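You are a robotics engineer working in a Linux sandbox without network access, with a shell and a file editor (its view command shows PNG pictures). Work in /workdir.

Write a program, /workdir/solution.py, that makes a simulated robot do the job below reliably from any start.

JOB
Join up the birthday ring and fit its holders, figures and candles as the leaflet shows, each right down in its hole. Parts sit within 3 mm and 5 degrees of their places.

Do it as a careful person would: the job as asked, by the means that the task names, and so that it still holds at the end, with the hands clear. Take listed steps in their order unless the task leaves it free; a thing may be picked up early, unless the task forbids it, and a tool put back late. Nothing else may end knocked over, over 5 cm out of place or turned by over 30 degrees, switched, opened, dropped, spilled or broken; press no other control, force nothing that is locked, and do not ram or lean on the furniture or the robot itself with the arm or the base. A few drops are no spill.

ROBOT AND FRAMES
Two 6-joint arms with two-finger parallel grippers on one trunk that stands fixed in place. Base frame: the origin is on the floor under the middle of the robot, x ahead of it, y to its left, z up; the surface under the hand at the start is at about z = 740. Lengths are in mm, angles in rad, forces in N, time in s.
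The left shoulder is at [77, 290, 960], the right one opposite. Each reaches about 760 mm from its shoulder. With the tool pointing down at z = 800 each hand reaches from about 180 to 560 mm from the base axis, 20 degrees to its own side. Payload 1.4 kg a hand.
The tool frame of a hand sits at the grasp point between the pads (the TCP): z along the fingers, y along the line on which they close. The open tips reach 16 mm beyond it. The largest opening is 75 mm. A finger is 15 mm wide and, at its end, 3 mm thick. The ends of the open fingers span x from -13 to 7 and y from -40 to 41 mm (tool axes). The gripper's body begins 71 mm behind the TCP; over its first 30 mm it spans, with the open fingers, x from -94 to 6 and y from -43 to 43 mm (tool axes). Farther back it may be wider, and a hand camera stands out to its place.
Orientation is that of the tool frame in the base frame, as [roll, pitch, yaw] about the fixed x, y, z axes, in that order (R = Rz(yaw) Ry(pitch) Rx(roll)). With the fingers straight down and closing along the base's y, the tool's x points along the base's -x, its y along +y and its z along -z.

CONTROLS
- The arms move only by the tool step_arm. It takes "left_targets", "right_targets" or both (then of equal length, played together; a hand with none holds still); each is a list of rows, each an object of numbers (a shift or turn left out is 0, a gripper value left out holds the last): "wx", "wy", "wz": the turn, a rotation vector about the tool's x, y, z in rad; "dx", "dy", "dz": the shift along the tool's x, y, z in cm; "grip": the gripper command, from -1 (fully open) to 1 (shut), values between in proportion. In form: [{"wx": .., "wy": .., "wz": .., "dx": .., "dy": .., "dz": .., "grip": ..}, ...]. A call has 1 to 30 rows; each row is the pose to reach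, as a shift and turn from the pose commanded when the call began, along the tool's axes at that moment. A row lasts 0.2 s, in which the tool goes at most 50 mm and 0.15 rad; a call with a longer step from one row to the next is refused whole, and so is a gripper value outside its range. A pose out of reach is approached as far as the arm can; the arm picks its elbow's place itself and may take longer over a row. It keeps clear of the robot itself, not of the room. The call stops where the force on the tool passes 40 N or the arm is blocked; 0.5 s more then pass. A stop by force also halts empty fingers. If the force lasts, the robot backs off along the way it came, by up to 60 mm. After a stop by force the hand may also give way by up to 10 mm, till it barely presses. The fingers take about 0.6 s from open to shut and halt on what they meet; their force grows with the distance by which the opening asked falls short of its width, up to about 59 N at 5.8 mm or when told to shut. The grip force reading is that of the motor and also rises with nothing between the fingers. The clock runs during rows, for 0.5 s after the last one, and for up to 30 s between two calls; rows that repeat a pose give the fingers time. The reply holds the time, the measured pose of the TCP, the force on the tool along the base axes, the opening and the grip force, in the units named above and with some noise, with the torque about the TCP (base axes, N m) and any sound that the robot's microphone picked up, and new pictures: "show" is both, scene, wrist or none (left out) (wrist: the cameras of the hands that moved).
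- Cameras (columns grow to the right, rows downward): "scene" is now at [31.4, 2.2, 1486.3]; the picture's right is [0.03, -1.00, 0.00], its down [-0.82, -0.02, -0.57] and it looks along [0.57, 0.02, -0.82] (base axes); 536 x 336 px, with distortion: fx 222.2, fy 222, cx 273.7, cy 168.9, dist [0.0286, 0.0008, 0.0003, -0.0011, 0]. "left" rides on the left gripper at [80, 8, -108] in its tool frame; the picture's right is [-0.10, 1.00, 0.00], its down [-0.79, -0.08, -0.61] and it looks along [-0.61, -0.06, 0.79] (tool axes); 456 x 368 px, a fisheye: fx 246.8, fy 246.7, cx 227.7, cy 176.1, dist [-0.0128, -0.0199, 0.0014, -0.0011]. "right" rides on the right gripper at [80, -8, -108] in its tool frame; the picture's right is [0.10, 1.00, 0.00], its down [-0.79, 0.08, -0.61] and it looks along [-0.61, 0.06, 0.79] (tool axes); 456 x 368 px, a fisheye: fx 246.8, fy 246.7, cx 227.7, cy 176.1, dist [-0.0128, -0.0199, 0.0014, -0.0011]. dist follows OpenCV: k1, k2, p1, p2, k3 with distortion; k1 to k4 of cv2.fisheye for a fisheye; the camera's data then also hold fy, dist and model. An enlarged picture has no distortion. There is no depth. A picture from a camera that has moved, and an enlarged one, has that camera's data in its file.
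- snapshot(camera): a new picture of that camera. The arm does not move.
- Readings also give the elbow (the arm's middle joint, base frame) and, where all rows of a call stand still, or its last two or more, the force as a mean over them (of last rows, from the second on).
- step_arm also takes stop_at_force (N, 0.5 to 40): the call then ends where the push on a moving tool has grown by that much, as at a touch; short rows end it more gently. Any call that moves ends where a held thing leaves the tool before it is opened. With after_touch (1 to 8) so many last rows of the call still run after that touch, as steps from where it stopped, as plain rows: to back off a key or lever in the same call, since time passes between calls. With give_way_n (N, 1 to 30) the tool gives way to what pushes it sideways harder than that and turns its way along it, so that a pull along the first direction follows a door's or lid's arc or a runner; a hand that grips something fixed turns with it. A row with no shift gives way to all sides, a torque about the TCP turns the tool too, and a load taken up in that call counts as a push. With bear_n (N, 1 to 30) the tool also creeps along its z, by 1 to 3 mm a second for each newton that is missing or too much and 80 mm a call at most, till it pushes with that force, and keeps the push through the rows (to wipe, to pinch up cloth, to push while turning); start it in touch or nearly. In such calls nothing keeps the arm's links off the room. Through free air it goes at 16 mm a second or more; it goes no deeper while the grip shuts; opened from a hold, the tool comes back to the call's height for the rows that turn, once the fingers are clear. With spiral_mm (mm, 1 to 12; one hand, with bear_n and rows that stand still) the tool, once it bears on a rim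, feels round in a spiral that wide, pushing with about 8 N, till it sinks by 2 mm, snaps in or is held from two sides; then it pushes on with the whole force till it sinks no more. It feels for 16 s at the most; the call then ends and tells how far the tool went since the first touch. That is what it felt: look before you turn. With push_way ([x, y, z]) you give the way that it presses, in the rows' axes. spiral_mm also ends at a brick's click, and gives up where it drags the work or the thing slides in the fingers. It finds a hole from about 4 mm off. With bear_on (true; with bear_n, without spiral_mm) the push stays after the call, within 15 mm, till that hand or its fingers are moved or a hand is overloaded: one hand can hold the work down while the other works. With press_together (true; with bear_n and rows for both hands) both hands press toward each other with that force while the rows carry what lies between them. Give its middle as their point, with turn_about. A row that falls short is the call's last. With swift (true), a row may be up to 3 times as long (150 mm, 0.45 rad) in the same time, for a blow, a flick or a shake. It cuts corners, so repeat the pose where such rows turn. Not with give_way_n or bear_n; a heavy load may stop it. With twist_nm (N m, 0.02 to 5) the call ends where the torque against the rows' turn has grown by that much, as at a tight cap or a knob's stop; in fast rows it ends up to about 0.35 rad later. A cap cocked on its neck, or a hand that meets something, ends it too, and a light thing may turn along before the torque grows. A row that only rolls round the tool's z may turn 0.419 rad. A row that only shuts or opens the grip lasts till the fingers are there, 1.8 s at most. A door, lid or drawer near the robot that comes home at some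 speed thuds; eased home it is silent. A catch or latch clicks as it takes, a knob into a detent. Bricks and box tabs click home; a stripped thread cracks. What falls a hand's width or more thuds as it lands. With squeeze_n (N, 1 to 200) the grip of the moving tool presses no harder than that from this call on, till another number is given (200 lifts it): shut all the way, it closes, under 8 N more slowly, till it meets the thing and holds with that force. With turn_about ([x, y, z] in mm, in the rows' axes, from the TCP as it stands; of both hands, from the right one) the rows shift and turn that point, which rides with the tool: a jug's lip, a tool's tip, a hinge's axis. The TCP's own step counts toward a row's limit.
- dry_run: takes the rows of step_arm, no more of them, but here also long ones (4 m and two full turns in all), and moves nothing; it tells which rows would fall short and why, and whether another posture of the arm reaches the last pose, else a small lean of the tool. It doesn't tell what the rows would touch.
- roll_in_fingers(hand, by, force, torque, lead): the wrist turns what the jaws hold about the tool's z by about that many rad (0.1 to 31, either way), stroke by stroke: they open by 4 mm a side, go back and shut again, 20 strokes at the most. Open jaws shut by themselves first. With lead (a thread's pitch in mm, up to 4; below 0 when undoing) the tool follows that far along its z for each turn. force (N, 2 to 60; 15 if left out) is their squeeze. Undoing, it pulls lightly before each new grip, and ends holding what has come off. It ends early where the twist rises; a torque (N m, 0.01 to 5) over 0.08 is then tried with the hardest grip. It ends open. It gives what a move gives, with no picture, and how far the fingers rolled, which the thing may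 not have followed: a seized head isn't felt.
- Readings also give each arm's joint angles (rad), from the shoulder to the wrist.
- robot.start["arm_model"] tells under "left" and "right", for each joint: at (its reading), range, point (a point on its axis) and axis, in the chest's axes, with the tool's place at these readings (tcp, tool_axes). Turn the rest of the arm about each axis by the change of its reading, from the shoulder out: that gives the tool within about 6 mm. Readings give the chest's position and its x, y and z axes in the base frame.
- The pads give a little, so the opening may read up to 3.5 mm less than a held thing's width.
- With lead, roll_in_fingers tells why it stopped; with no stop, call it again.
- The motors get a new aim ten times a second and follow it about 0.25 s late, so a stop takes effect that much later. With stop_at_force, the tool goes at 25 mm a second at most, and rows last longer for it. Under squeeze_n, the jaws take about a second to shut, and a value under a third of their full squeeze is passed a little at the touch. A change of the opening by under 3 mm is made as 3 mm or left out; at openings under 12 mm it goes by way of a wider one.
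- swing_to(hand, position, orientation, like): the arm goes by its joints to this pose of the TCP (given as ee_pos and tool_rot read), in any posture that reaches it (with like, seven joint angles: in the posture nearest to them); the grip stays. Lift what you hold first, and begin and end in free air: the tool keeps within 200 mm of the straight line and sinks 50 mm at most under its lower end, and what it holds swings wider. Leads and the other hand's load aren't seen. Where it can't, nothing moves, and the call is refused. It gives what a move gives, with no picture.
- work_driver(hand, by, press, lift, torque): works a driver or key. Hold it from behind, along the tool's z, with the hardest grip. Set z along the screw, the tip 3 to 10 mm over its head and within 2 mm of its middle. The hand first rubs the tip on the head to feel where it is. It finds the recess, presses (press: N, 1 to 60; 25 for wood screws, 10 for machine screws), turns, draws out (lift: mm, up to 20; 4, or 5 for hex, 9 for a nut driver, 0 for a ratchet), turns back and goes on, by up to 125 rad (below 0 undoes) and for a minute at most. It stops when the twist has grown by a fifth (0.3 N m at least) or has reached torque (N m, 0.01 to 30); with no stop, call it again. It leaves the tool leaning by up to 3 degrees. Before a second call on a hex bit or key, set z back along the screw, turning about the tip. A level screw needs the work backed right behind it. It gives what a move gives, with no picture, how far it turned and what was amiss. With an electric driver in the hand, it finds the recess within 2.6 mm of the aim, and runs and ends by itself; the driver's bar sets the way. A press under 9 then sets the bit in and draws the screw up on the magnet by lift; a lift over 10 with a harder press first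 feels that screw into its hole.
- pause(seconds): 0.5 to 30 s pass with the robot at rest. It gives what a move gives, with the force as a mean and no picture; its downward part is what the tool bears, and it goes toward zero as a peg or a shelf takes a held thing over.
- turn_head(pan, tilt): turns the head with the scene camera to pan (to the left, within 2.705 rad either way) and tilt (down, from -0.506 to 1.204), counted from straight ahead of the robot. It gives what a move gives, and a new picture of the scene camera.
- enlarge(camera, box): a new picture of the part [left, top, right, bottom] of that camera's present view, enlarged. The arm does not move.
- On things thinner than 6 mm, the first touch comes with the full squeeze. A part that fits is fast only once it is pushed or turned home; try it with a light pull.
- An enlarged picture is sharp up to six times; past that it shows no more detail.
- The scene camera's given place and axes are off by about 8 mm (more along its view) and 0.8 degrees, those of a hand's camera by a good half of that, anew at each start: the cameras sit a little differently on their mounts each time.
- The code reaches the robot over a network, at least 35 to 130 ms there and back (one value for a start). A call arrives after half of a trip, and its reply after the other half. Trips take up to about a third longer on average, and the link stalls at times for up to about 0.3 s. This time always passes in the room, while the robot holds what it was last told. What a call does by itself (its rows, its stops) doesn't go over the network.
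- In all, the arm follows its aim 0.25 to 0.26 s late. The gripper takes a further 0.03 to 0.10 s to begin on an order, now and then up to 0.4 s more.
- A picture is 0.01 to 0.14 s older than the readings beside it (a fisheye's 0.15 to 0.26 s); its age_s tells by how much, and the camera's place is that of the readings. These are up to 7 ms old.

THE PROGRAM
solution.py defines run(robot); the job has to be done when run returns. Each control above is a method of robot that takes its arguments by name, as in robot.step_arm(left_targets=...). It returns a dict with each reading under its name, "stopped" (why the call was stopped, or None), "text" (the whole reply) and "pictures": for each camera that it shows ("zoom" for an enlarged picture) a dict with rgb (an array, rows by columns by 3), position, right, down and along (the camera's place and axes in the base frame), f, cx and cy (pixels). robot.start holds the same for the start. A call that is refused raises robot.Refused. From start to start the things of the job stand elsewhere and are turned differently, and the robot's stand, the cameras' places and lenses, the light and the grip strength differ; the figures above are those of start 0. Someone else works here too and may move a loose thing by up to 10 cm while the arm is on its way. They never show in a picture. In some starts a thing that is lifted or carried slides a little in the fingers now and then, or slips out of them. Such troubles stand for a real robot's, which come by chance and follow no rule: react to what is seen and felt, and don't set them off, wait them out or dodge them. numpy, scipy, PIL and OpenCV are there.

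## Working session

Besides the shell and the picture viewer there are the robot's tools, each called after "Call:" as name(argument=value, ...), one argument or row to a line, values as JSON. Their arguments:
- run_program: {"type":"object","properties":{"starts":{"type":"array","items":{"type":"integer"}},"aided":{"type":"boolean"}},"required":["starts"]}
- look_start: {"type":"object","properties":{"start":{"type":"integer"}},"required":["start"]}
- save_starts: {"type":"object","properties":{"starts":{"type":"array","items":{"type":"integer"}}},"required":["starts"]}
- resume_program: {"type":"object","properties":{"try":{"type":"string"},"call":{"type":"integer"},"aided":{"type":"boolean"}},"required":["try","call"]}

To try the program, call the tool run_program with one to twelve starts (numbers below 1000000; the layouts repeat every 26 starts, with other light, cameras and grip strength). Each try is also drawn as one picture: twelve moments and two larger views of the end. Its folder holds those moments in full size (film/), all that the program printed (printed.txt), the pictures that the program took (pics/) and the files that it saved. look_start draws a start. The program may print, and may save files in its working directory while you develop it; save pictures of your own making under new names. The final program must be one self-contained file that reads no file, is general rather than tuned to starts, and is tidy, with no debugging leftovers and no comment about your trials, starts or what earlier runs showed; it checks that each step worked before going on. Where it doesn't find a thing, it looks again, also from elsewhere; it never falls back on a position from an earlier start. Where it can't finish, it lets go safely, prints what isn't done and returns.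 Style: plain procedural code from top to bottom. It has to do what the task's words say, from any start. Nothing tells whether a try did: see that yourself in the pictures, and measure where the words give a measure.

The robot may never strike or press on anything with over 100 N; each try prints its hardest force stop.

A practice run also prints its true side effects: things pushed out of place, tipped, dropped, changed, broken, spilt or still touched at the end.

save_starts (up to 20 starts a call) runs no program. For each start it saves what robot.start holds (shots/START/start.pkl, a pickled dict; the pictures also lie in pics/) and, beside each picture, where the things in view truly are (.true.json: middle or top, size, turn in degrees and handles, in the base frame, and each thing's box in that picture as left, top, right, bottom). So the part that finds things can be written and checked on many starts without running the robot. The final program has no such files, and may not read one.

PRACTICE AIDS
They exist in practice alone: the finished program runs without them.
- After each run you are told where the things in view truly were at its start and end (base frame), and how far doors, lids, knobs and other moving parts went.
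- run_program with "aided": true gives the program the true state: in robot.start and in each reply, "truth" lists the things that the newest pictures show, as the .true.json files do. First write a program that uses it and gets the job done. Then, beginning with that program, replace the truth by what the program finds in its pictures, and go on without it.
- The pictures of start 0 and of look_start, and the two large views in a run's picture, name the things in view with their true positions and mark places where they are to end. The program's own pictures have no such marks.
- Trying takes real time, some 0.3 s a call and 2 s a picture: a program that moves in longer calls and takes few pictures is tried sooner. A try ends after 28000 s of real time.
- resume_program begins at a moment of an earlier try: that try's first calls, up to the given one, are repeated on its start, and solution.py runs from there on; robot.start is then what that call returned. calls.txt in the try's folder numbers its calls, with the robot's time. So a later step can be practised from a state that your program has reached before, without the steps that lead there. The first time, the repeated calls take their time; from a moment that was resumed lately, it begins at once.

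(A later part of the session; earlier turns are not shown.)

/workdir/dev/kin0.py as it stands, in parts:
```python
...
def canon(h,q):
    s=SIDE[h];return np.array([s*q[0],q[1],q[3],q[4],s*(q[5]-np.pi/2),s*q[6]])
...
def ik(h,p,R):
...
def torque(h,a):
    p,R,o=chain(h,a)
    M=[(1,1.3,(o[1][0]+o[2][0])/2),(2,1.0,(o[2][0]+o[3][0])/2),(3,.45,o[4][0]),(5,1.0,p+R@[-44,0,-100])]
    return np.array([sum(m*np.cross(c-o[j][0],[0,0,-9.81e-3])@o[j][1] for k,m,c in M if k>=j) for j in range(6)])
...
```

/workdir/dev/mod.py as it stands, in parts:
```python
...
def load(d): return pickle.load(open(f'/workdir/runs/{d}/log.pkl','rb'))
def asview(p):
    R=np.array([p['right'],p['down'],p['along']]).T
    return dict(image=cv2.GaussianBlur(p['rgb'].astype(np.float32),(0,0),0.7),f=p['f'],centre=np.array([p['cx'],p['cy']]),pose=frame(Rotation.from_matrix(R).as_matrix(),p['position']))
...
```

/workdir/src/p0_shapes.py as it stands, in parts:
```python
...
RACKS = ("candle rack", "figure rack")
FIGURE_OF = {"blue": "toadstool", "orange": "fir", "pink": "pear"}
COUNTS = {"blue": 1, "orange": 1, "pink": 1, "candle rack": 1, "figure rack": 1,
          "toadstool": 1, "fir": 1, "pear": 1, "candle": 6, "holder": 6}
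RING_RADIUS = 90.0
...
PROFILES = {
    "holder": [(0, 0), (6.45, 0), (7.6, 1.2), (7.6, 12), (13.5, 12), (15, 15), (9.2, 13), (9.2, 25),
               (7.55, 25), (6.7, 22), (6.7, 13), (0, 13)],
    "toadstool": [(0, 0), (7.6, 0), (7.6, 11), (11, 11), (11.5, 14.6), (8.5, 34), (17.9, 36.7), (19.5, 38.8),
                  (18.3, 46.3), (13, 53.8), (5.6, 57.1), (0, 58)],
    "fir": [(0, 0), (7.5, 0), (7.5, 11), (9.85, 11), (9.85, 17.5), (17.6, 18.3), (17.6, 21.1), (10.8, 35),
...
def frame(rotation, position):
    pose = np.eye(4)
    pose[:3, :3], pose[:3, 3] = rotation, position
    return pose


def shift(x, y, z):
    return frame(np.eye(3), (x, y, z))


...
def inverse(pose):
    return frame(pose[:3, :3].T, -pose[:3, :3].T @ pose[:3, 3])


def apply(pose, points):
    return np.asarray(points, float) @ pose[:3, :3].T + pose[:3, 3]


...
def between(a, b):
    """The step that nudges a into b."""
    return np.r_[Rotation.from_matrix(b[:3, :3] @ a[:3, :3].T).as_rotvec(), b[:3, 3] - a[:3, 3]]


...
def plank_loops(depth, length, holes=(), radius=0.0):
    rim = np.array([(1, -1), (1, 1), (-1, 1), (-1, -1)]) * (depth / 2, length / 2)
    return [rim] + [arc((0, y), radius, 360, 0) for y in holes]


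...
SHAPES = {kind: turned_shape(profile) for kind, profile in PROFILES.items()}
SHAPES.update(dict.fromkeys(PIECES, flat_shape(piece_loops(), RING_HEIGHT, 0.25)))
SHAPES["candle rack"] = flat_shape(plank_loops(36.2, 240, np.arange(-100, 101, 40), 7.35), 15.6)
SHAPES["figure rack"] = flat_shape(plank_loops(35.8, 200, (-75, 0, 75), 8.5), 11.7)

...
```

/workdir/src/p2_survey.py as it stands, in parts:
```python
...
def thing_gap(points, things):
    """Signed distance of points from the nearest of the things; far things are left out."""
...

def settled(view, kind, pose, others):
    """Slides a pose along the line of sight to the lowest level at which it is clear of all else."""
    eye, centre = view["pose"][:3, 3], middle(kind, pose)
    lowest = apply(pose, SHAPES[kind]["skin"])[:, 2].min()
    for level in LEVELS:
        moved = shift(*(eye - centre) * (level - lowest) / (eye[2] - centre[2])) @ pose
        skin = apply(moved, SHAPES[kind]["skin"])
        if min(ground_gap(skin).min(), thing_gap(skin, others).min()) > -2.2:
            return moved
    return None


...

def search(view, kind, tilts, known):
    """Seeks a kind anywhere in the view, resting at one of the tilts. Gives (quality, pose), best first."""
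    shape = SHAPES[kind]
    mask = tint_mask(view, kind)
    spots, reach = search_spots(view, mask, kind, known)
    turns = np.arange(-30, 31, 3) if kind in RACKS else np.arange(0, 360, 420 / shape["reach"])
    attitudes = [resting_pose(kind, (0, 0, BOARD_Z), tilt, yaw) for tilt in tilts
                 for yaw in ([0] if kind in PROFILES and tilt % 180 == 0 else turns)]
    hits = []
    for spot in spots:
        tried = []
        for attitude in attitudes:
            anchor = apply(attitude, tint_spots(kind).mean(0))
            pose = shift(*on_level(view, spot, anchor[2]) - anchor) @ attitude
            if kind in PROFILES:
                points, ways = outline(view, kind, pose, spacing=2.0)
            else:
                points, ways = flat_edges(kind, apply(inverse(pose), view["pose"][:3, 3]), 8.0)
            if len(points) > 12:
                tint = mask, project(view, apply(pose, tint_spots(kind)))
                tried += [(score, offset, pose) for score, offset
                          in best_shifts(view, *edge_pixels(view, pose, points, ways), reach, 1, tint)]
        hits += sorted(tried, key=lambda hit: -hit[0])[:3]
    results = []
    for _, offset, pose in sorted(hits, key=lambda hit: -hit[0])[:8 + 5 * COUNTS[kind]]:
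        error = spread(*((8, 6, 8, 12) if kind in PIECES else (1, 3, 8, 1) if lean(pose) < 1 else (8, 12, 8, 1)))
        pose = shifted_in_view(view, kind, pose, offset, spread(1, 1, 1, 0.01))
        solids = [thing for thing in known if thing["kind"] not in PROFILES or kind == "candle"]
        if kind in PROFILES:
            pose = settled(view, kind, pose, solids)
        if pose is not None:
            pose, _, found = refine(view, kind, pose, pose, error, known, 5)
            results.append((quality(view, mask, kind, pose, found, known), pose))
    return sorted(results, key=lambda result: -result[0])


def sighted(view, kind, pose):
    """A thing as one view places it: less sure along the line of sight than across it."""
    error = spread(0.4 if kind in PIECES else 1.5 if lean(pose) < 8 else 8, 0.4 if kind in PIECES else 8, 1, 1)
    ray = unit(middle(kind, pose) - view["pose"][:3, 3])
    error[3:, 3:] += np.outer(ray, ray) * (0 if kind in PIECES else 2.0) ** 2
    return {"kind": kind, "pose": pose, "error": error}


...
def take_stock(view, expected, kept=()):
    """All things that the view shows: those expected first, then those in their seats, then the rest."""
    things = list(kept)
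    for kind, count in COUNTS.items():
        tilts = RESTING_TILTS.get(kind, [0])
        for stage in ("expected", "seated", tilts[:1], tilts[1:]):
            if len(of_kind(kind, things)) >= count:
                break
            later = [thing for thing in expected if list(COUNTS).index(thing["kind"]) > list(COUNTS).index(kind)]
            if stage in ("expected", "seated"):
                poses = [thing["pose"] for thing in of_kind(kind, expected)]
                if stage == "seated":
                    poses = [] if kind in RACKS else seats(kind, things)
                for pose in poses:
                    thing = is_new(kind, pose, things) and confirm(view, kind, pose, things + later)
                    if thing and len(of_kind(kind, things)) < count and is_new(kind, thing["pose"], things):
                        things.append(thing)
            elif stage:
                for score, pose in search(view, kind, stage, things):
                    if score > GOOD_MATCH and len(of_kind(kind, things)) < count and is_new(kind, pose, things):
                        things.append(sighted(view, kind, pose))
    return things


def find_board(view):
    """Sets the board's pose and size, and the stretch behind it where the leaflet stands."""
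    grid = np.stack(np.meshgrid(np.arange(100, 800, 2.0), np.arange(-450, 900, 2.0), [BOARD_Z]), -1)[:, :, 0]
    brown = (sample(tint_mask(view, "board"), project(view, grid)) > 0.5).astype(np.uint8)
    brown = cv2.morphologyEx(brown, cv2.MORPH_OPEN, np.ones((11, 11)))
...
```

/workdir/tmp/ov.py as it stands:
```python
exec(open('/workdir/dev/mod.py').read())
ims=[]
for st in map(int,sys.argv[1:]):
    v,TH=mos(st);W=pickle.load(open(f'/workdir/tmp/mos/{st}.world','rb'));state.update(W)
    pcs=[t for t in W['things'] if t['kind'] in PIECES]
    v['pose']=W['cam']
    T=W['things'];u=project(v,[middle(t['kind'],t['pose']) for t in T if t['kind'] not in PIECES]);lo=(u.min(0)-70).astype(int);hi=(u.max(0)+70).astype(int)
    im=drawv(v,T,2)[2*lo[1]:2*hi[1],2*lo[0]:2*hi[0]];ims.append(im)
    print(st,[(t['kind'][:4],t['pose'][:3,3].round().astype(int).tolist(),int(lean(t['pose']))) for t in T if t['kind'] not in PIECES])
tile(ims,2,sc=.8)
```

View /workdir/tmp/a.png

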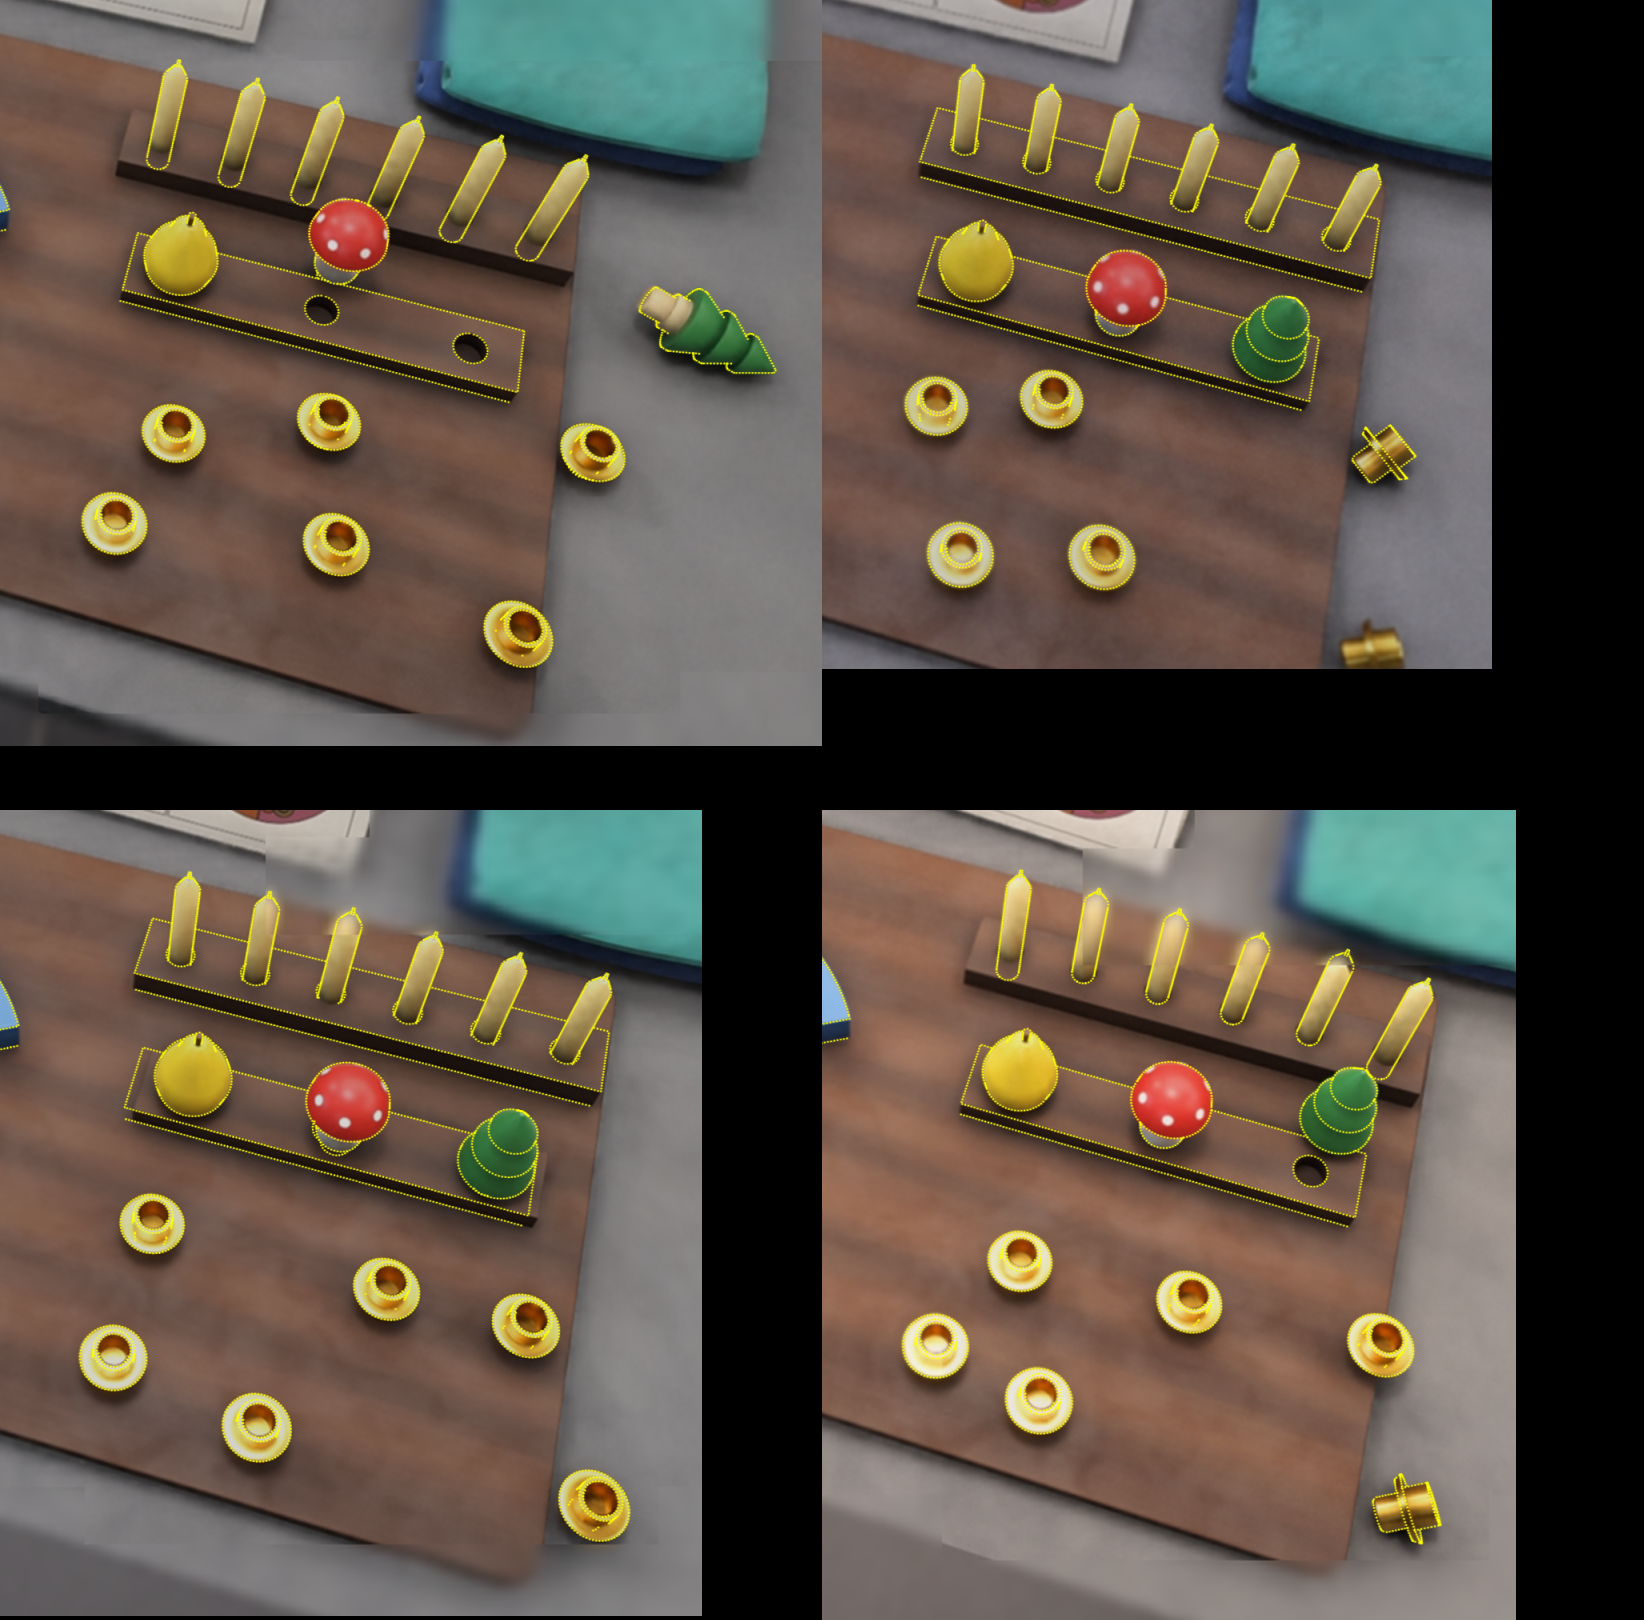

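```bash
cd /workdir
cat tmp/tags.py; cat tmp/fing.py; python3 - <<'E'
import pickle
L=pickle.load(open('/workdir/runs/010_start5/log.pkl','rb'))
print([(t,n,list(r.get('pictures',{})),r.get('left_width')) for t,n,k,r in L if r.get('pictures') and ('fing' in t or t=='start')])
print(L[5][3]['text'])
print([k for k in L[5][3]])
E
python3 tmp/tags.py 010_start5 3 1 fing
```

```text
import sys;sys.path.insert(0,'/workdir/dev')
from an import *
L=load(sys.argv[1]);sc=float(sys.argv[3]);n=int(sys.argv[2]);ims=[]
for i,(tag,name,k,r) in enumerate(L):
    if name=='enlarge' and any(tag.startswith(t) for t in sys.argv[4:]):
        im=cv2.resize(r['pictures']['zoom']['rgb'][...,::-1],None,fx=sc,fy=sc,interpolation=cv2.INTER_AREA if sc<1 else cv2.INTER_CUBIC);cv2.putText(im,f'{i} {tag}',(3,14),0,.45,(0,255,255),1);ims.append(im)
H=max(i.shape[0] for i in ims);W=max(i.shape[1] for i in ims);o=np.zeros(((len(ims)+n-1)//n*H,n*W,3),np.uint8)
for k,i in enumerate(ims): o[k//n*H:k//n*H+i.shape[0],k%n*W:k%n*W+i.shape[1]]=i
cv2.imwrite('/workdir/tmp/a.png',o)
import sys;sys.path.insert(0,'/workdir/dev')
from lathe0 import *
L=load('010_start5');o=[]
for tag,name,k,r in L:
    if 'left_ee_pos' in r: last=r
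    if name=='enlarge' and tag=='fingers':
        p=r['pictures']['zoom'];print(last['left_width'],p['f'],p['cx'],p['cy'])
        Y,Z=np.meshgrid(np.arange(-70,70,.2),np.arange(30,-70,-.2))
        Q=(np.stack([0*Y+6.5,Y,Z],-1).reshape(-1,3)-MP)@MR;uv=pix(p,Q).reshape(Y.shape+(2,)).astype(np.float32)
        im=cv2.remap(p['rgb'],uv[...,0],uv[...,1],cv2.INTER_CUBIC)[...,::-1];im=np.ascontiguousarray((255*(im/255.)**.55).astype(np.uint8))
        for y in range(-60,70,10): cv2.line(im,(int((y+70)*5),0),(int((y+70)*5),500),(0,200,0) if y else (0,0,255),1)
        for z in range(20,-70,-10): cv2.line(im,(0,(30-z)*5),(700,(30-z)*5),(0,200,0) if z else (0,0,255),1)
        o.append(im)
cv2.imwrite('/workdir/tmp/a.png',np.vstack([np.hstack(o[:2]),np.hstack(o[2:])]))
s=pickle.load(open('/workdir/shots/5/start.pkl','rb'))
for h in('left','right'):
    p,R=pose(h,s);c=s['pictures'][h];print(h,R.T@(np.array(c['position'])-p),np.round(R.T@np.array([c['right'],c['down'],c['along']]).T,4).tolist(),{k:v for k,v in c.items() if k not in('rgb','position','right','down','along')})
[('start', 'start', ['scene', 'right', 'left'], 75.0), ('fingers', 'enlarge', ['zoom'], None), ('fingers', 'enlarge', ['zoom'], None), ('fingers', 'enlarge', ['zoom'], None), ('fingers', 'enlarge', ['zoom'], None)]
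t: 6.8
left_ee_pos: [316.4, 39.7, 821.5]
left_tool_rot: [3.138, 0.653, 2.351]
left_contact_force: [-0.8, -0.2, 1.0]
left_ft_torque: [0.0, -0.01, 0.03]
left_width: 75.0
left_grasp_force: 0.1
left_joint angles: [0.796, 0.215, 0.0, 2.382, -0.108, 1.576, 0.003]
left_elbow: [113.9, 245.0, 1218.0]
right_ee_pos: [231.7, -452.9, 1028.6]
right_tool_rot: [-3.129, 0.002, 2.649]
right_contact_force: [0.3, 0.6, 0.3]
right_ft_torque: [-0.06, 0.01, -0.01]
right_width: 75.0
right_grasp_force: 0.1
right_joint angles: [-0.682, 0.014, 0.0, 1.618, 1.506, 1.583, -0.19]
right_elbow: [78.0, -315.0, 1224.0]
left joints allow a turn about the tool's z of: [2.094, -2.094]
chest position: [0.1, -0.0, 959.9]
chest axes: [[1.0, 0.0, 0.0], [0.0, 1.0, 0.0], [0.0, 0.0, 1.0]]
head pan, tilt: [0.101, 0.949]
['stopped', 'text', 't', 'left_ee_pos', 'left_tool_rot', 'left_contact_force', 'left_ft_torque', 'left_width', 'left_grasp_force', 'left_joint angles', 'left_elbow', 'right_ee_pos', 'right_tool_rot', 'right_contact_force', 'right_ft_torque', 'right_width', 'right_grasp_force', 'right_joint angles', 'right_elbow', "left joints allow a turn about the tool's z of", 'chest position', 'chest axes', 'head pan, tilt', 'pictures']
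```

View /workdir/tmp/a.png

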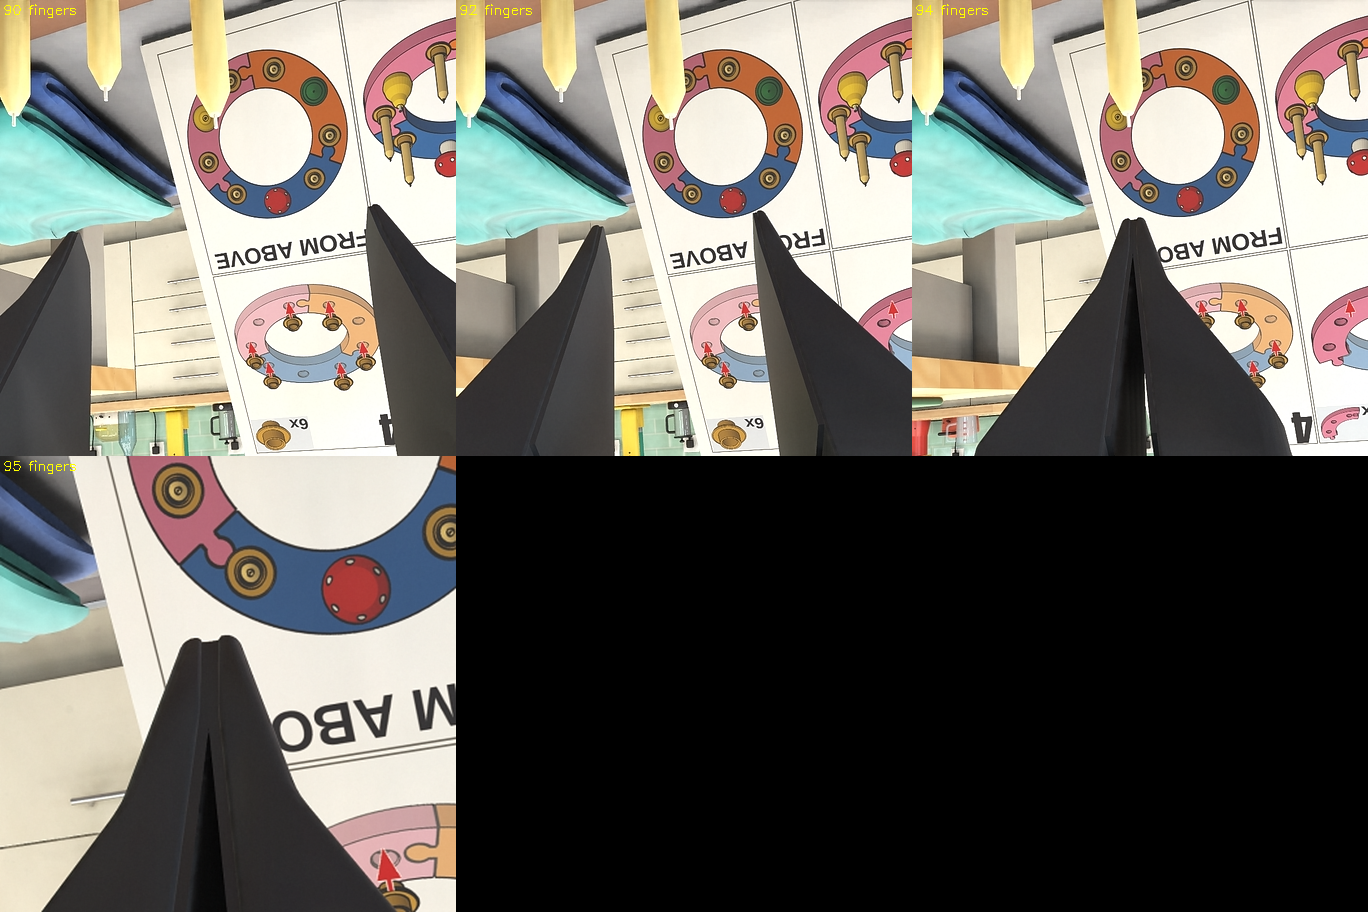

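```bash
cd /workdir; cat dev/cal5.py dev/x2.py; cat tmp/run.py; python3 - <<'E'
exec(open('/workdir/dev/mod.py').read())
exec(open('/workdir/dev/kin0.py').read())
print(pickle.load(open('/workdir/tmp/cal5.pkl','rb')))
L=load('008_start5');n=0
for tag,name,k,r in L:
    if 'left_ee_pos' in r: last=r
    if name=='enlarge' and k['camera']!='scene' and n<8:
        h=k['camera'];T=frame(Rotation.from_euler('xyz',last[h+'_tool_rot']).as_matrix(),last[h+'_ee_pos']);p=r['pictures']['zoom'];v=asview(p);M=inverse(T)@v['pose']
        print(tag,k['box'],p['f'],p['cx'],p['cy'],M[:3,3],M[:3,2],M[:3,0],torque(h,canon(h,last[h+'_joint angles'])));n+=1
print({k:v for k,v in p.items() if k!='rgb'})
E
```

```text
X5=np.array([-0.021, -4.178, 1.736, -3.525, 0.656, 0.762, -0.779, 1.378, -2.483, -0.529, 0.383, 0.273, -3.308, -0.81, 0.698, -0.0, 0.248, 0.245, 0.808, 1.599, 0.0])
MP=np.array([79.25,7.16,-106.92])+X5[6:9]
MR=Rot.from_matrix([[-0.0979, -0.7878, -0.6081], [0.9952, -0.0782, -0.059], [-0.0011, -0.6109, 0.7917]]).as_matrix()@Rot.from_rotvec(X5[9:12],degrees=True).as_matrix()
def true_of(p,R):
    a=ik('left',p,R);p,R=fk('left',a+np.radians(X5[:6]+X5[15:21]*torque('left',a)));return p+X5[12:15],R
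def read_of(p,R):
    a=ik('left',np.array(p,float)-X5[12:15],R);return fk('left',a-np.radians(X5[:6]+X5[15:21]*torque('left',a)))
def go(p,R,tag='go',fine=1,**k):
    t=read_of(p,R)
    for i in range(1+fine): move('left',*t,tag,**k)
def fpx(P):
    p,R=true_of(*pose('left'));d=MR.T@(R.T@(np.array(P)-p)-MP);th=np.arctan2(np.hypot(d[0],d[1]),d[2])
    return np.array([227.7,176.1])+246.8*th*d[:2]/np.hypot(d[0],d[1])
PROF=dict(holder=([(0,0),(6.6,0),(7.7,1.1),(7.7,11.0),(13.5,11.7),(15,14.9),(9.2,13),(9.2,25),(7.5,25),(6.7,24),(6.7,13),(0,13)],(4,5,7,8)),
 pear=([(0,0),(6.6,0),(7.7,1.1),(7.7,11),(12.2,11),(16.9,15.4),(18.8,24.3),(16.3,34.3),(10.2,44.8),(8.1,53.1),(4.2,58.1),(1.6,58),(1.8,66.3),(0,66.3)],()),
 toad=([(0,0),(6.6,0),(7.7,1.1),(7.7,11),(10,11),(11.3,15),(8.6,34),(18.5,35.5),(19.5,37.6),(17.4,46.6),(13.2,51.8),(7,56),(0,58)],()),
 tree=([(0,0),(6.6,0),(7.7,1.1),(7.7,17),(16,17),(17.8,18.5),(10.3,35.2),(14.8,35.9),(7.4,50.5),(11,51.8),(1.2,69),(0,69)],()),
 candle=([(0,0),(6,0),(6,72),(2.3,81.5),(.5,81.5),(.5,88),(0,88)],()))
def coarse(rgb,uv,n,S):
    img=cv2.GaussianBlur(rgb.astype(np.float32),(0,0),1.5)[::2,::2]
    gx,gy=cv2.Sobel(img,-1,1,0)/8,cv2.Sobel(img,-1,0,1)/8
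    xx,xy,yy=(gx*gx).sum(2),(gx*gy).sum(2),(gy*gy).sum(2);tot=xx+yy+1e-6;a=np.arange(12)*np.pi/12
    M=np.array([cv2.GaussianBlur((((np.cos(b)**2*xx+np.sin(2*b)*xy+np.sin(b)**2*yy)/tot)**4*np.sqrt(tot)/(np.sqrt(tot)+5)).astype(np.float32),(0,0),1.2) for b in a])
    S=int(S/2);M=np.pad(M,((0,0),(S,S),(S,S)));sc=np.zeros((2*S+1,2*S+1))
    for (u,v),k in zip(np.round(uv/2).astype(int),np.round(np.arctan2(n[:,1],n[:,0])/np.pi*12).astype(int)%12):
        if 0<=u<img.shape[1] and 0<=v<img.shape[0]: sc+=M[k,v:v+2*S+1,u:u+2*S+1]
    j=np.unravel_index(sc.argmax(),sc.shape);return (np.array(j[::-1])-S)*2.,sc.max()/len(uv)
NP=[0]
def look(kind,P,half,zmin=-1,S=60,tag=None,Rw=np.eye(3)):
    u,w=fpx(np.array(P)+Rw@[0,0,PROF[kind][0][-1][1]/2+3]);p=zoom('left',u,w,half,tag or kind)['pictures']['zoom']
    pp,RR=true_of(*pose('left'));c,Rc=pp+RR@MP,RR@MR
    pr,cr=PROF[kind];R=Rc.T@Rw;t=Rc.T@(np.array(P)-c)
    Q,T=points(pr,lathe(pr,-R.T@t,cr));T=T[Q[:,2]>zmin];Q=Q[Q[:,2]>zmin];uv=pix(p,Q@R.T+t);tt=pix(p,(Q+.1*T)@R.T+t)-uv
    d,s=coarse(p['rgb'],uv,np.c_[-tt[:,1],tt[:,0]],S);t=t+np.r_[d,0]*t[2]/p['f']
    _,R,t,e=fitl(p,pr,R,t,cr,(8,4,3),zmin=zmin)
    NP[0]+=1;cv2.imwrite(f'fit{NP[0]:02d}.png',draw(p,pr,R,t,cr,1))
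    print('look',kind,c+Rc@t,'score %.2f res %.2f'%(s,e));return c+Rc@t
def grip(g,**k):
    r=call('step_arm','grip',left_targets=[{'grip':g}],**k);print('grip',g,r['left_width'],r['left_grasp_force'],r['t']);return r
def run(robot):
    begin(robot);rng=np.random.default_rng(1)
    PP=([430,200,880],ori(-15,15),[470,-170,900],ori(15,25))
    for mode in ('slow','lin','dither','dither2'):
        C={'left':(np.array(PP[0],float),PP[1]),'right':(np.array(PP[2],float),PP[3])}
        for h in C: swing(h,*C[h],'swing_'+h)
        A0={h:ik(h,*C[h]) for h in C};A=dict(A0)
        for i in range(32):
            k={};amp=[2,1.2,.8,.4][i%4]
            for h in C:
                a0=A[h];A[h]=(A0[h] if i%4==0 else A[h])+np.radians(rng.uniform(-amp,amp,6));p0,R0=C[h];C[h]=fk(h,A[h])
                if mode=='slow': path=[a0+(A[h]-a0)*(1-np.cos(np.pi*s))/2 for s in np.arange(1,13)/12]
                elif mode=='lin': path=[a0+(A[h]-a0)*s for s in np.arange(1,7)/6]
                else:
                    F=np.radians([.2,.5,.4,.4,.3,.3])*np.array([1,1,-1,1,1,1])
                    path=[a0+(A[h]-a0)*s for s in np.arange(1,4)/3]
                    if mode=='dither': path+=[A[h]+F*(-1)**n*g for n,g in enumerate(np.linspace(2,.4,12))]+[A[h]]
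                    else: path+=[A[h]+F*(-1)**(n//2)*g for n,g in enumerate(np.linspace(1.6,.4,20))]+[A[h]]
                k[h+'_targets']=[rows(R0.T@(p-p0),Rot.from_matrix(R0.T@R).as_rotvec(),1)[0] for p,R in (fk(h,a) for a in path)]
            call('step_arm',('m',{h:A[h].copy() for h in A}),**k)
    save()
(array([-0.02, -4.18,  1.74, -3.52,  0.66,  0.76, -0.78,  1.38, -2.48, -0.53,  0.38,  0.27, -3.31, -0.81,  0.7 , -0.  ,  0.25,  0.24,  0.81,  1.6 ,  0.  ]), array([  79.25,    7.16, -106.92]), array([[-0.1 , -0.79, -0.61],
       [ 1.  , -0.08, -0.06],
       [-0.  , -0.61,  0.79]]))
pose [88, 63, 368, 288] 321.7 227.2 228.9 [  78.74    6.82 -107.  ] [-0.61 -0.06  0.79] [-0.1  1.  -0. ] [ 0.    7.95  4.18  0.01  0.   -0.  ]
pose [88, 63, 368, 288] 321.7 227.2 228.9 [  79.      6.75 -106.79] [-0.61 -0.06  0.79] [-0.1  1.  -0. ] [0.   5.45 4.02 0.68 0.08 0.  ]
pose [88, 63, 368, 288] 321.7 227.2 228.9 [  78.94    7.8  -106.67] [-0.61 -0.06  0.79] [-0.1  1.  -0. ] [ 0.    5.8   4.01  0.61 -0.14  0.  ]
pose [88, 63, 368, 288] 321.7 227.2 228.9 [  80.1     6.51 -107.07] [-0.61 -0.06  0.79] [-0.1  1.  -0. ] [0.   6.77 3.92 0.26 0.25 0.  ]
pose [88, 63, 368, 288] 321.7 227.2 228.9 [  78.81    8.61 -107.26] [-0.61 -0.06  0.79] [-0.1  1.   0. ] [0.   8.18 4.21 0.   0.   0.  ]
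pose [88, 63, 368, 288] 321.7 227.2 228.9 [  80.25    6.31 -106.81] [-0.61 -0.06  0.79] [-0.1  1.  -0. ] [ 0.    7.96  4.16 -0.01 -0.    0.  ]
pose [88, 63, 368, 288] 321.7 227.2 228.9 [  78.45    7.35 -107.37] [-0.61 -0.06  0.79] [-0.1  1.  -0. ] [ 0.   10.17  4.02 -0.56 -0.04 -0.  ]
pose [88, 63, 368, 288] 321.7 227.2 228.9 [  79.67    7.1  -106.37] [-0.61 -0.06  0.79] [-0.1  1.  -0. ] [ 0.    4.2   3.73  1.09 -0.01 -0.  ]
{'position': array([221.9, 269.7, 830.2]), 'right': array([0.33, 0.94, 0.07]), 'down': array([ 0.18, -0.13,  0.97]), 'along': array([ 0.92, -0.31, -0.22]), 'f': 321.7, 'cx': 227.2, 'cy': 228.9, 'age_s': 0.252}
```

```bash
cd /workdir; python3 - <<'E'
exec(open('/workdir/dev/mod.py').read())
exec(open('/workdir/dev/kin0.py').read())
np.set_printoptions(precision=3)
for run in('008_start5','010_start5'):
  L=load(run);Ms=[];Ts=[];Q=[];B=[]
  for tag,name,k,r in L:
    if 'left_ee_pos' in r: last=r
    if name=='enlarge' and k['camera']=='left':
        h='left';T=frame(Rotation.from_euler('xyz',last[h+'_tool_rot']).as_matrix(),last[h+'_ee_pos']);p=r['pictures']['zoom'];v=asview(p);Ms.append(inverse(T)@v['pose']);Ts.append((T,v['pose']));Q.append(canon(h,last[h+'_joint angles']));B.append((k['box'],p['f'],p['cx'],p['cy']))
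  M=frame(Rotation.from_matrix(np.array(Ms)[:,:3,:3]).mean().as_matrix(),np.mean(Ms,0)[:3,3]);print(M.round(4),np.std([between(M,m) for m in Ms],0),p['right'].tolist())
  for (T,C),q,b in list(zip(Ts,Q,B))[::5][:9]:
    T2=C@inverse(M);a=ik('left',T[:3,3],T[:3,:3]);a2=ik('left',T2[:3,3],T2[:3,:3])
    print(np.degrees(q).round(2),np.degrees(a-q).round(2),np.degrees(a2-q).round(2),b)
E
```

```text
[[  -0.098   -0.788   -0.608   79.118]
 [   0.995   -0.078   -0.059    7.055]
 [  -0.001   -0.611    0.792 -106.797]
 [   0.       0.       0.       1.   ]] [0.001 0.001 0.001 0.35  0.401 0.227] [0.0902, 0.9952, 0.0362]
[-14.38  28.02 105.88  45.78  -0.01 -14.61] [-0.05  0.02  0.03 -0.02 -0.03 -0.03] [-0.08  0.09 -0.13  0.09 -0.03 -0.04] ([88, 63, 368, 288], 321.7, 227.2, 228.9)
[-15.3   28.19 105.71  46.41   0.27 -75.4 ] [ 0.02  0.01  0.1  -0.06  0.05  0.05] [-0.2   0.07 -0.07  0.09 -0.08 -0.2 ] ([88, 63, 368, 288], 321.7, 227.2, 228.9)
[-16.27  20.   119.18  21.6   -5.4  -15.18] [ 0.    0.02 -0.02  0.01 -0.05  0.04] [-0.    0.   -0.01  0.04 -0.03 -0.  ] ([88, 63, 368, 288], 321.7, 227.2, 228.9)
[-16.27  20.51 118.77  21.6   -5.4  -15.18] [ 0.03  0.   -0.02  0.07  0.07  0.05] [-0.    0.03 -0.01  0.01 -0.01 -0.01] ([88, 63, 368, 288], 321.7, 227.2, 228.9)
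[-15.99  20.28 119.29  21.6   -5.4  -15.01] [-0.04  0.08 -0.11  0.11 -0.02  0.05] [-0.02  0.03 -0.04  0.05 -0.02  0.01] ([88, 63, 368, 288], 321.7, 227.2, 228.9)
[-16.27  20.28 119.29  21.6   -5.4  -15.18] [-0.01  0.   -0.04  0.12  0.01 -0.02] [-0.01  0.03 -0.07  0.09 -0.02  0.05] ([88, 63, 368, 288], 321.7, 227.2, 228.9)
[-16.39  20.28 119.4   21.2   -5.4  -15.3 ] [ 0.06 -0.01  0.06 -0.05  0.03  0.08] [ 0.02  0.06 -0.05  0.03 -0.04  0.02] ([88, 63, 368, 288], 321.7, 227.2, 228.9)
[[  -0.098   -0.788   -0.608   79.234]
 [   0.995   -0.077   -0.059    7.57 ]
 [  -0.      -0.611    0.792 -106.383]
 [   0.       0.       0.       1.   ]] [0.001 0.001 0.001 0.234 0.367 0.152] [0.3102, 0.9474, 0.0795]
[-45.61  12.32 136.48  -6.19  -0.3   -0.17] [ 0.03  0.03  0.08 -0.14 -0.08 -0.05] [ 0.16  0.1  -0.01 -0.05  0.04  0.03] ([174, 49, 270, 127], 1043.4, 255.8, 636.3)
[-38.27  26.59 116.71  -0.57  -0.01  -0.11] [-0.04  0.06 -0.03  0.06 -0.03  0.02] [-0.02  0.04 -0.04  0.05  0.03  0.06] ([164, 126, 288, 226], 874.4, 234.2, 228.2)
[-54.6   64.23  59.7   16.62  -6.89  -8.02] [-0.02  0.05 -0.22  0.14 -0.1  -0.  ] [ 0.02 -0.01 -0.06 -0.   -0.03  0.01] ([137, 77, 317, 222], 558.8, 229.7, 298.1)
[-35.18  21.08 100.78  21.89 -13.82 -16.62] [ 0.    0.07 -0.06  0.13  0.07  0.06] [-0.09  0.08  0.01  0.03 -0.02  0.01] ([137, 77, 317, 222], 558.8, 229.7, 298.1)
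```

```bash
cd /workdir; python3 - <<'E'
p='src/p0_shapes.py';s=open(p).read()
s=s.replace('''COUNTS = {"blue": 1, "orange": 1, "pink": 1, "candle rack": 1, "figure rack": 1,
          "toadstool": 1, "fir": 1, "pear": 1, "candle": 6, "holder": 6}''','''COUNTS = {"blue": 1, "orange": 1, "pink": 1, "toadstool": 1, "fir": 1, "pear": 1,
          "candle": 6, "holder": 6, "candle rack": 1, "figure rack": 1}
RACK_HOLES = {"candle rack": (-100, -60, -20, 20, 60, 100), "figure rack": (-75, 0, 75)}''')
s=s.replace('plank_loops(36.2, 240, np.arange(-100, 101, 40), 7.35)','plank_loops(36.2, 240, RACK_HOLES["candle rack"], 7.35)')
s=s.replace('plank_loops(35.8, 200, (-75, 0, 75), 8.5)','plank_loops(35.8, 200, RACK_HOLES["figure rack"], 8.5)')
open(p,'w').write(s)
p='src/p2_survey.py';s=open(p).read()
s=s.replace('''def search(view, kind, tilts, known):
    """Seeks a kind anywhere in the view, resting at one of the tilts. Gives (quality, pose), best first."""
''','''def rack_centred(kind, pose, things):
    """A rack's pose, shifted so that its holes lie under the parts that stand in them."""
    feet = np.array([thing["pose"][:3, 3] for thing in things if thing["kind"] in PROFILES] + [(0, 0, 0)])
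    offsets = (feet[:, None] - apply(pose, [(0, y, 0) for y in RACK_HOLES[kind]])).reshape(-1, 3)
    offsets = offsets[np.linalg.norm(offsets, axis=1) < 14]
    return shift(*np.median(offsets, axis=0)[:2], 0) @ pose if len(offsets) > 1 else pose


def search(view, kind, tilts, known):
    """Seeks a kind anywhere in the view, resting at one of the tilts. Gives (quality, pose), best first."""
''')
s=s.replace('''        solids = [thing for thing in known if thing["kind"] not in PROFILES or kind == "candle"]
        if kind in PROFILES:
            pose = settled(view, kind, pose, solids)
''','''        if kind in PROFILES:
            pose = settled(view, kind, pose, [thing for thing in known if thing["kind"] not in PROFILES])
        elif kind in RACKS:
            pose = rack_centred(kind, pose, known)
''')
s=s.replace('''            later = [thing for thing in expected if list(COUNTS).index(thing["kind"]) > list(COUNTS).index(kind)]
''','''            later = [thing for thing in expected if list(COUNTS).index(thing["kind"]) > list(COUNTS).index(kind)]
''')
s=s.replace('''                        things.append(sighted(view, kind, pose))
    return things
''','''                        things.append(sighted(view, kind, pose))
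    racks = [thing for thing in things if thing["kind"] in RACKS]
    for thing in things[len(kept):]:
        if thing["kind"] in PROFILES and thing_gap(skin_of(thing), racks).min() < -4:
            pose = settled(view, thing["kind"], thing["pose"], racks)
            thing["pose"] = thing["pose"] if pose is None else pose
    return things
''')
s=s.replace('''def settled(view''','''def skin_of(thing):
    return apply(thing["pose"], SHAPES[thing["kind"]]["skin"])


def settled(view''')
open(p,'w').write(s)
E
(OMP_NUM_THREADS=1 python3 tmp/sv.py 13 14 15 16 17 18 19 20 21 22 23 24 25 > tmp/sv2.txt 2>&1 &) ; OMP_NUM_THREADS=1 python3 tmp/sv.py 0 1 2 3 4 5 6 7 8 9 10 11 12 | sed 's/.*toad/toad/'; sleep 15; cat tmp/sv2.txt | sed 's/.*toad/toad/'
```

```text
toad:88/9 fir:30 firL:79 pear:93/38 cand:74/39 hold:83/82/42 cand:59/46 figu:97 | off [-5.  2.] max [10.4  4.4 15.5] [320. 778.] [-205  245] 14s
toad:91/36 fir:78 pear:90/46 cand:80/38 hold:82/70/40 cand:89/59 figu:98 | off [-13.  -2.] max [2.3 1.2 1.1] [320. 778.] [-230  220] 15s
toad:93/23 fir:84 pear:94/36 cand:76/41 hold:81/80/36 cand:90/53 figu:97 | off [11.  1.] max [2.2 1.5 7.9] [324. 786.] [-230  210] 12s
toad:93/21 fir:80 pear:93/37 cand:78/42 hold:79/42/39 holdL:69/50 cand:91/64 figu:96 | off [ 2. -3.] max [4.  1.2 1. ] [320. 778.] [-240  200] 16s
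toad:90/21 fir:76 pear:92/30 cand:75/34 hold:82/82/34 cand:90/58 figu:97/46 | off [-4.  3.] max [7.2 2.7 1.6] [322. 781.] [-210  240] 13s
toad:92/21 fir:84 pear:89/42 cand:73/41 hold:81/81/42 cand:91/54 figu:97 | off [10. 11.] max [2.3 1.3 0.8] [322. 779.] [-240  205] 13s
toad:90/9 fir:84 pear:89/40 cand:72/34 hold:41/34/34 holdL:70/43/39 cand:86/53 figu:88 | off [1. 2.] max [98.5  6.1  2.7] [320. 778.] [-235  215] 16s
toad:91/23 fir:82 pear:94/49 cand:74/39 hold:81/81/36 cand:58/49 figu:97 | off [-2.  7.] max [11.5  3.9 15.5] [322. 780.] [-245  210] 15s
toad:92/28 fir:81 pear:93/44 cand:77/38 hold:82/76/37 cand:89/60 figu:96 | off [-7. -0.] max [1.9 2.1 1.2] [320. 778.] [-170  270] 14s
toad:93/23 fir:84 pear:94/35 cand:73/38 hold:80/79/36 cand:90/59 figu:97 | off [ 8. -0.] max [4.8 2.5 5.9] [330. 778.] [-220  225] 21s
toad:92/11 fir:80 pear:93/34 cand:67/38 hold:81/78/37 cand:85/49 figu:93/46 | off [ 8. -9.] max [4.7 0.8 8. ] [321. 779.] [-245  200] 15s
toad:75 fir:87 pear:93/41 cand:65/34 hold:81/76/37 cand:86/55 figu:94 | off [-3.  3.] max [4.3 2.8 8. ] [319. 776.] [-215  225] 15s
toad:95/21 fir:79 pear:87/34 cand:66/42 hold:83/82/34 cand:87/54 figu:96 | off [-11.  -7.] max [2.  1.9 1. ] [318. 778.] [-195  255] 17s
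toad:90/15 fir:77 pear:89/35 cand:74/32 hold:80/78/39 cand:91/52 figu:97 | off [-1.  5.] max [14.7  3.8  2.5] [322. 781.] [-210  240] 13s
toad:92/21 fir:31 firL:74 pear:91/44 cand:69/48 hold:81/35/35 holdL:57/46 cand:85/48 figu:97 | off [-10.  -5.] max [4.9 3.9 1.6] [318. 778.] [-250  190] 15s
toad:92/23 fir:30/12 firL:80 pear:93/40 cand:67/38 hold:82/79/37 cand:58/51 figu:99/51 | off [  5. -16.] max [12.   2.6 15.6] [322. 781.] [-180  260] 12s
toad:93/25 fir:75 pear:91/34 cand:72/31 hold:77/76/39 cand:86/57 figu:94 | off [-8. -7.] max [5.5 1.7 3.7] [320. 787.] [-225  220] 12s
toad:92/21 fir:88 pear:93/35 cand:69/35 hold:85/79/35 cand:90/52 figu:95/42 | off [ 3. -5.] max [4.4 0.9 8. ] [322. 781.] [-250  195] 12s
toad:93/15 fir:88 pear:88/40 cand:72/37 hold:77/73/39 cand:91/55 figu:96 | off [-4.  3.] max [3.5 1.4 8.1] [321. 779.] [-250  195] 15s
toad:94/18 fir:78 pear:94/36 cand:76/41 hold:86/85/37 cand:91/65 figu:97/55 | off [-1.  5.] max [2.1 1.7 1.8] [320. 780.] [-170  280] 13s
toad:92/19 fir:84 pear:89/35 cand:74/35 hold:82/80/41 cand:90/55 figu:94 | off [-4. -4.] max [2.6 0.7 0.7] [326. 781.] [-225  225] 11s
toad:92/20 fir:85 pear:89/40 cand:66/30 hold:70/42/40 holdL:73/45 cand:85/53 figu:92 | off [-1.  0.] max [5.1 1.3 8. ] [322. 780.] [-240  200] 17s
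toad:93/24 fir:78 pear:89/42 cand:70/46 hold:81/75/44 cand:91/51 figu:97 | off [-7.  8.] max [3.7 1.7 8. ] [322. 781.] [-140  300] 17s
toad:92/22 fir:79 pear:92/36 cand:59/26 hold:84/81/43 cand:88/54 figu:97 | off [10.  6.] max [3.4 1.1 7.9] [320. 788.] [-240  200] 14s
toad:94/17 fir:85 pear:94/43 cand:73/35 hold:79/77/38 cand:88/55 figu:96/51 | off [ 0. -0.] max [5.8 1.1 0.8] [322. 780.] [-240  210] 13s
toad:92/17 fir:92 pear:93/46 cand:72/35 hold:82/78/39 cand:91/57 figu:96 | off [-6. -4.] max [3.  1.1 7.9] [320. 780.] [-160  275] 15s
```

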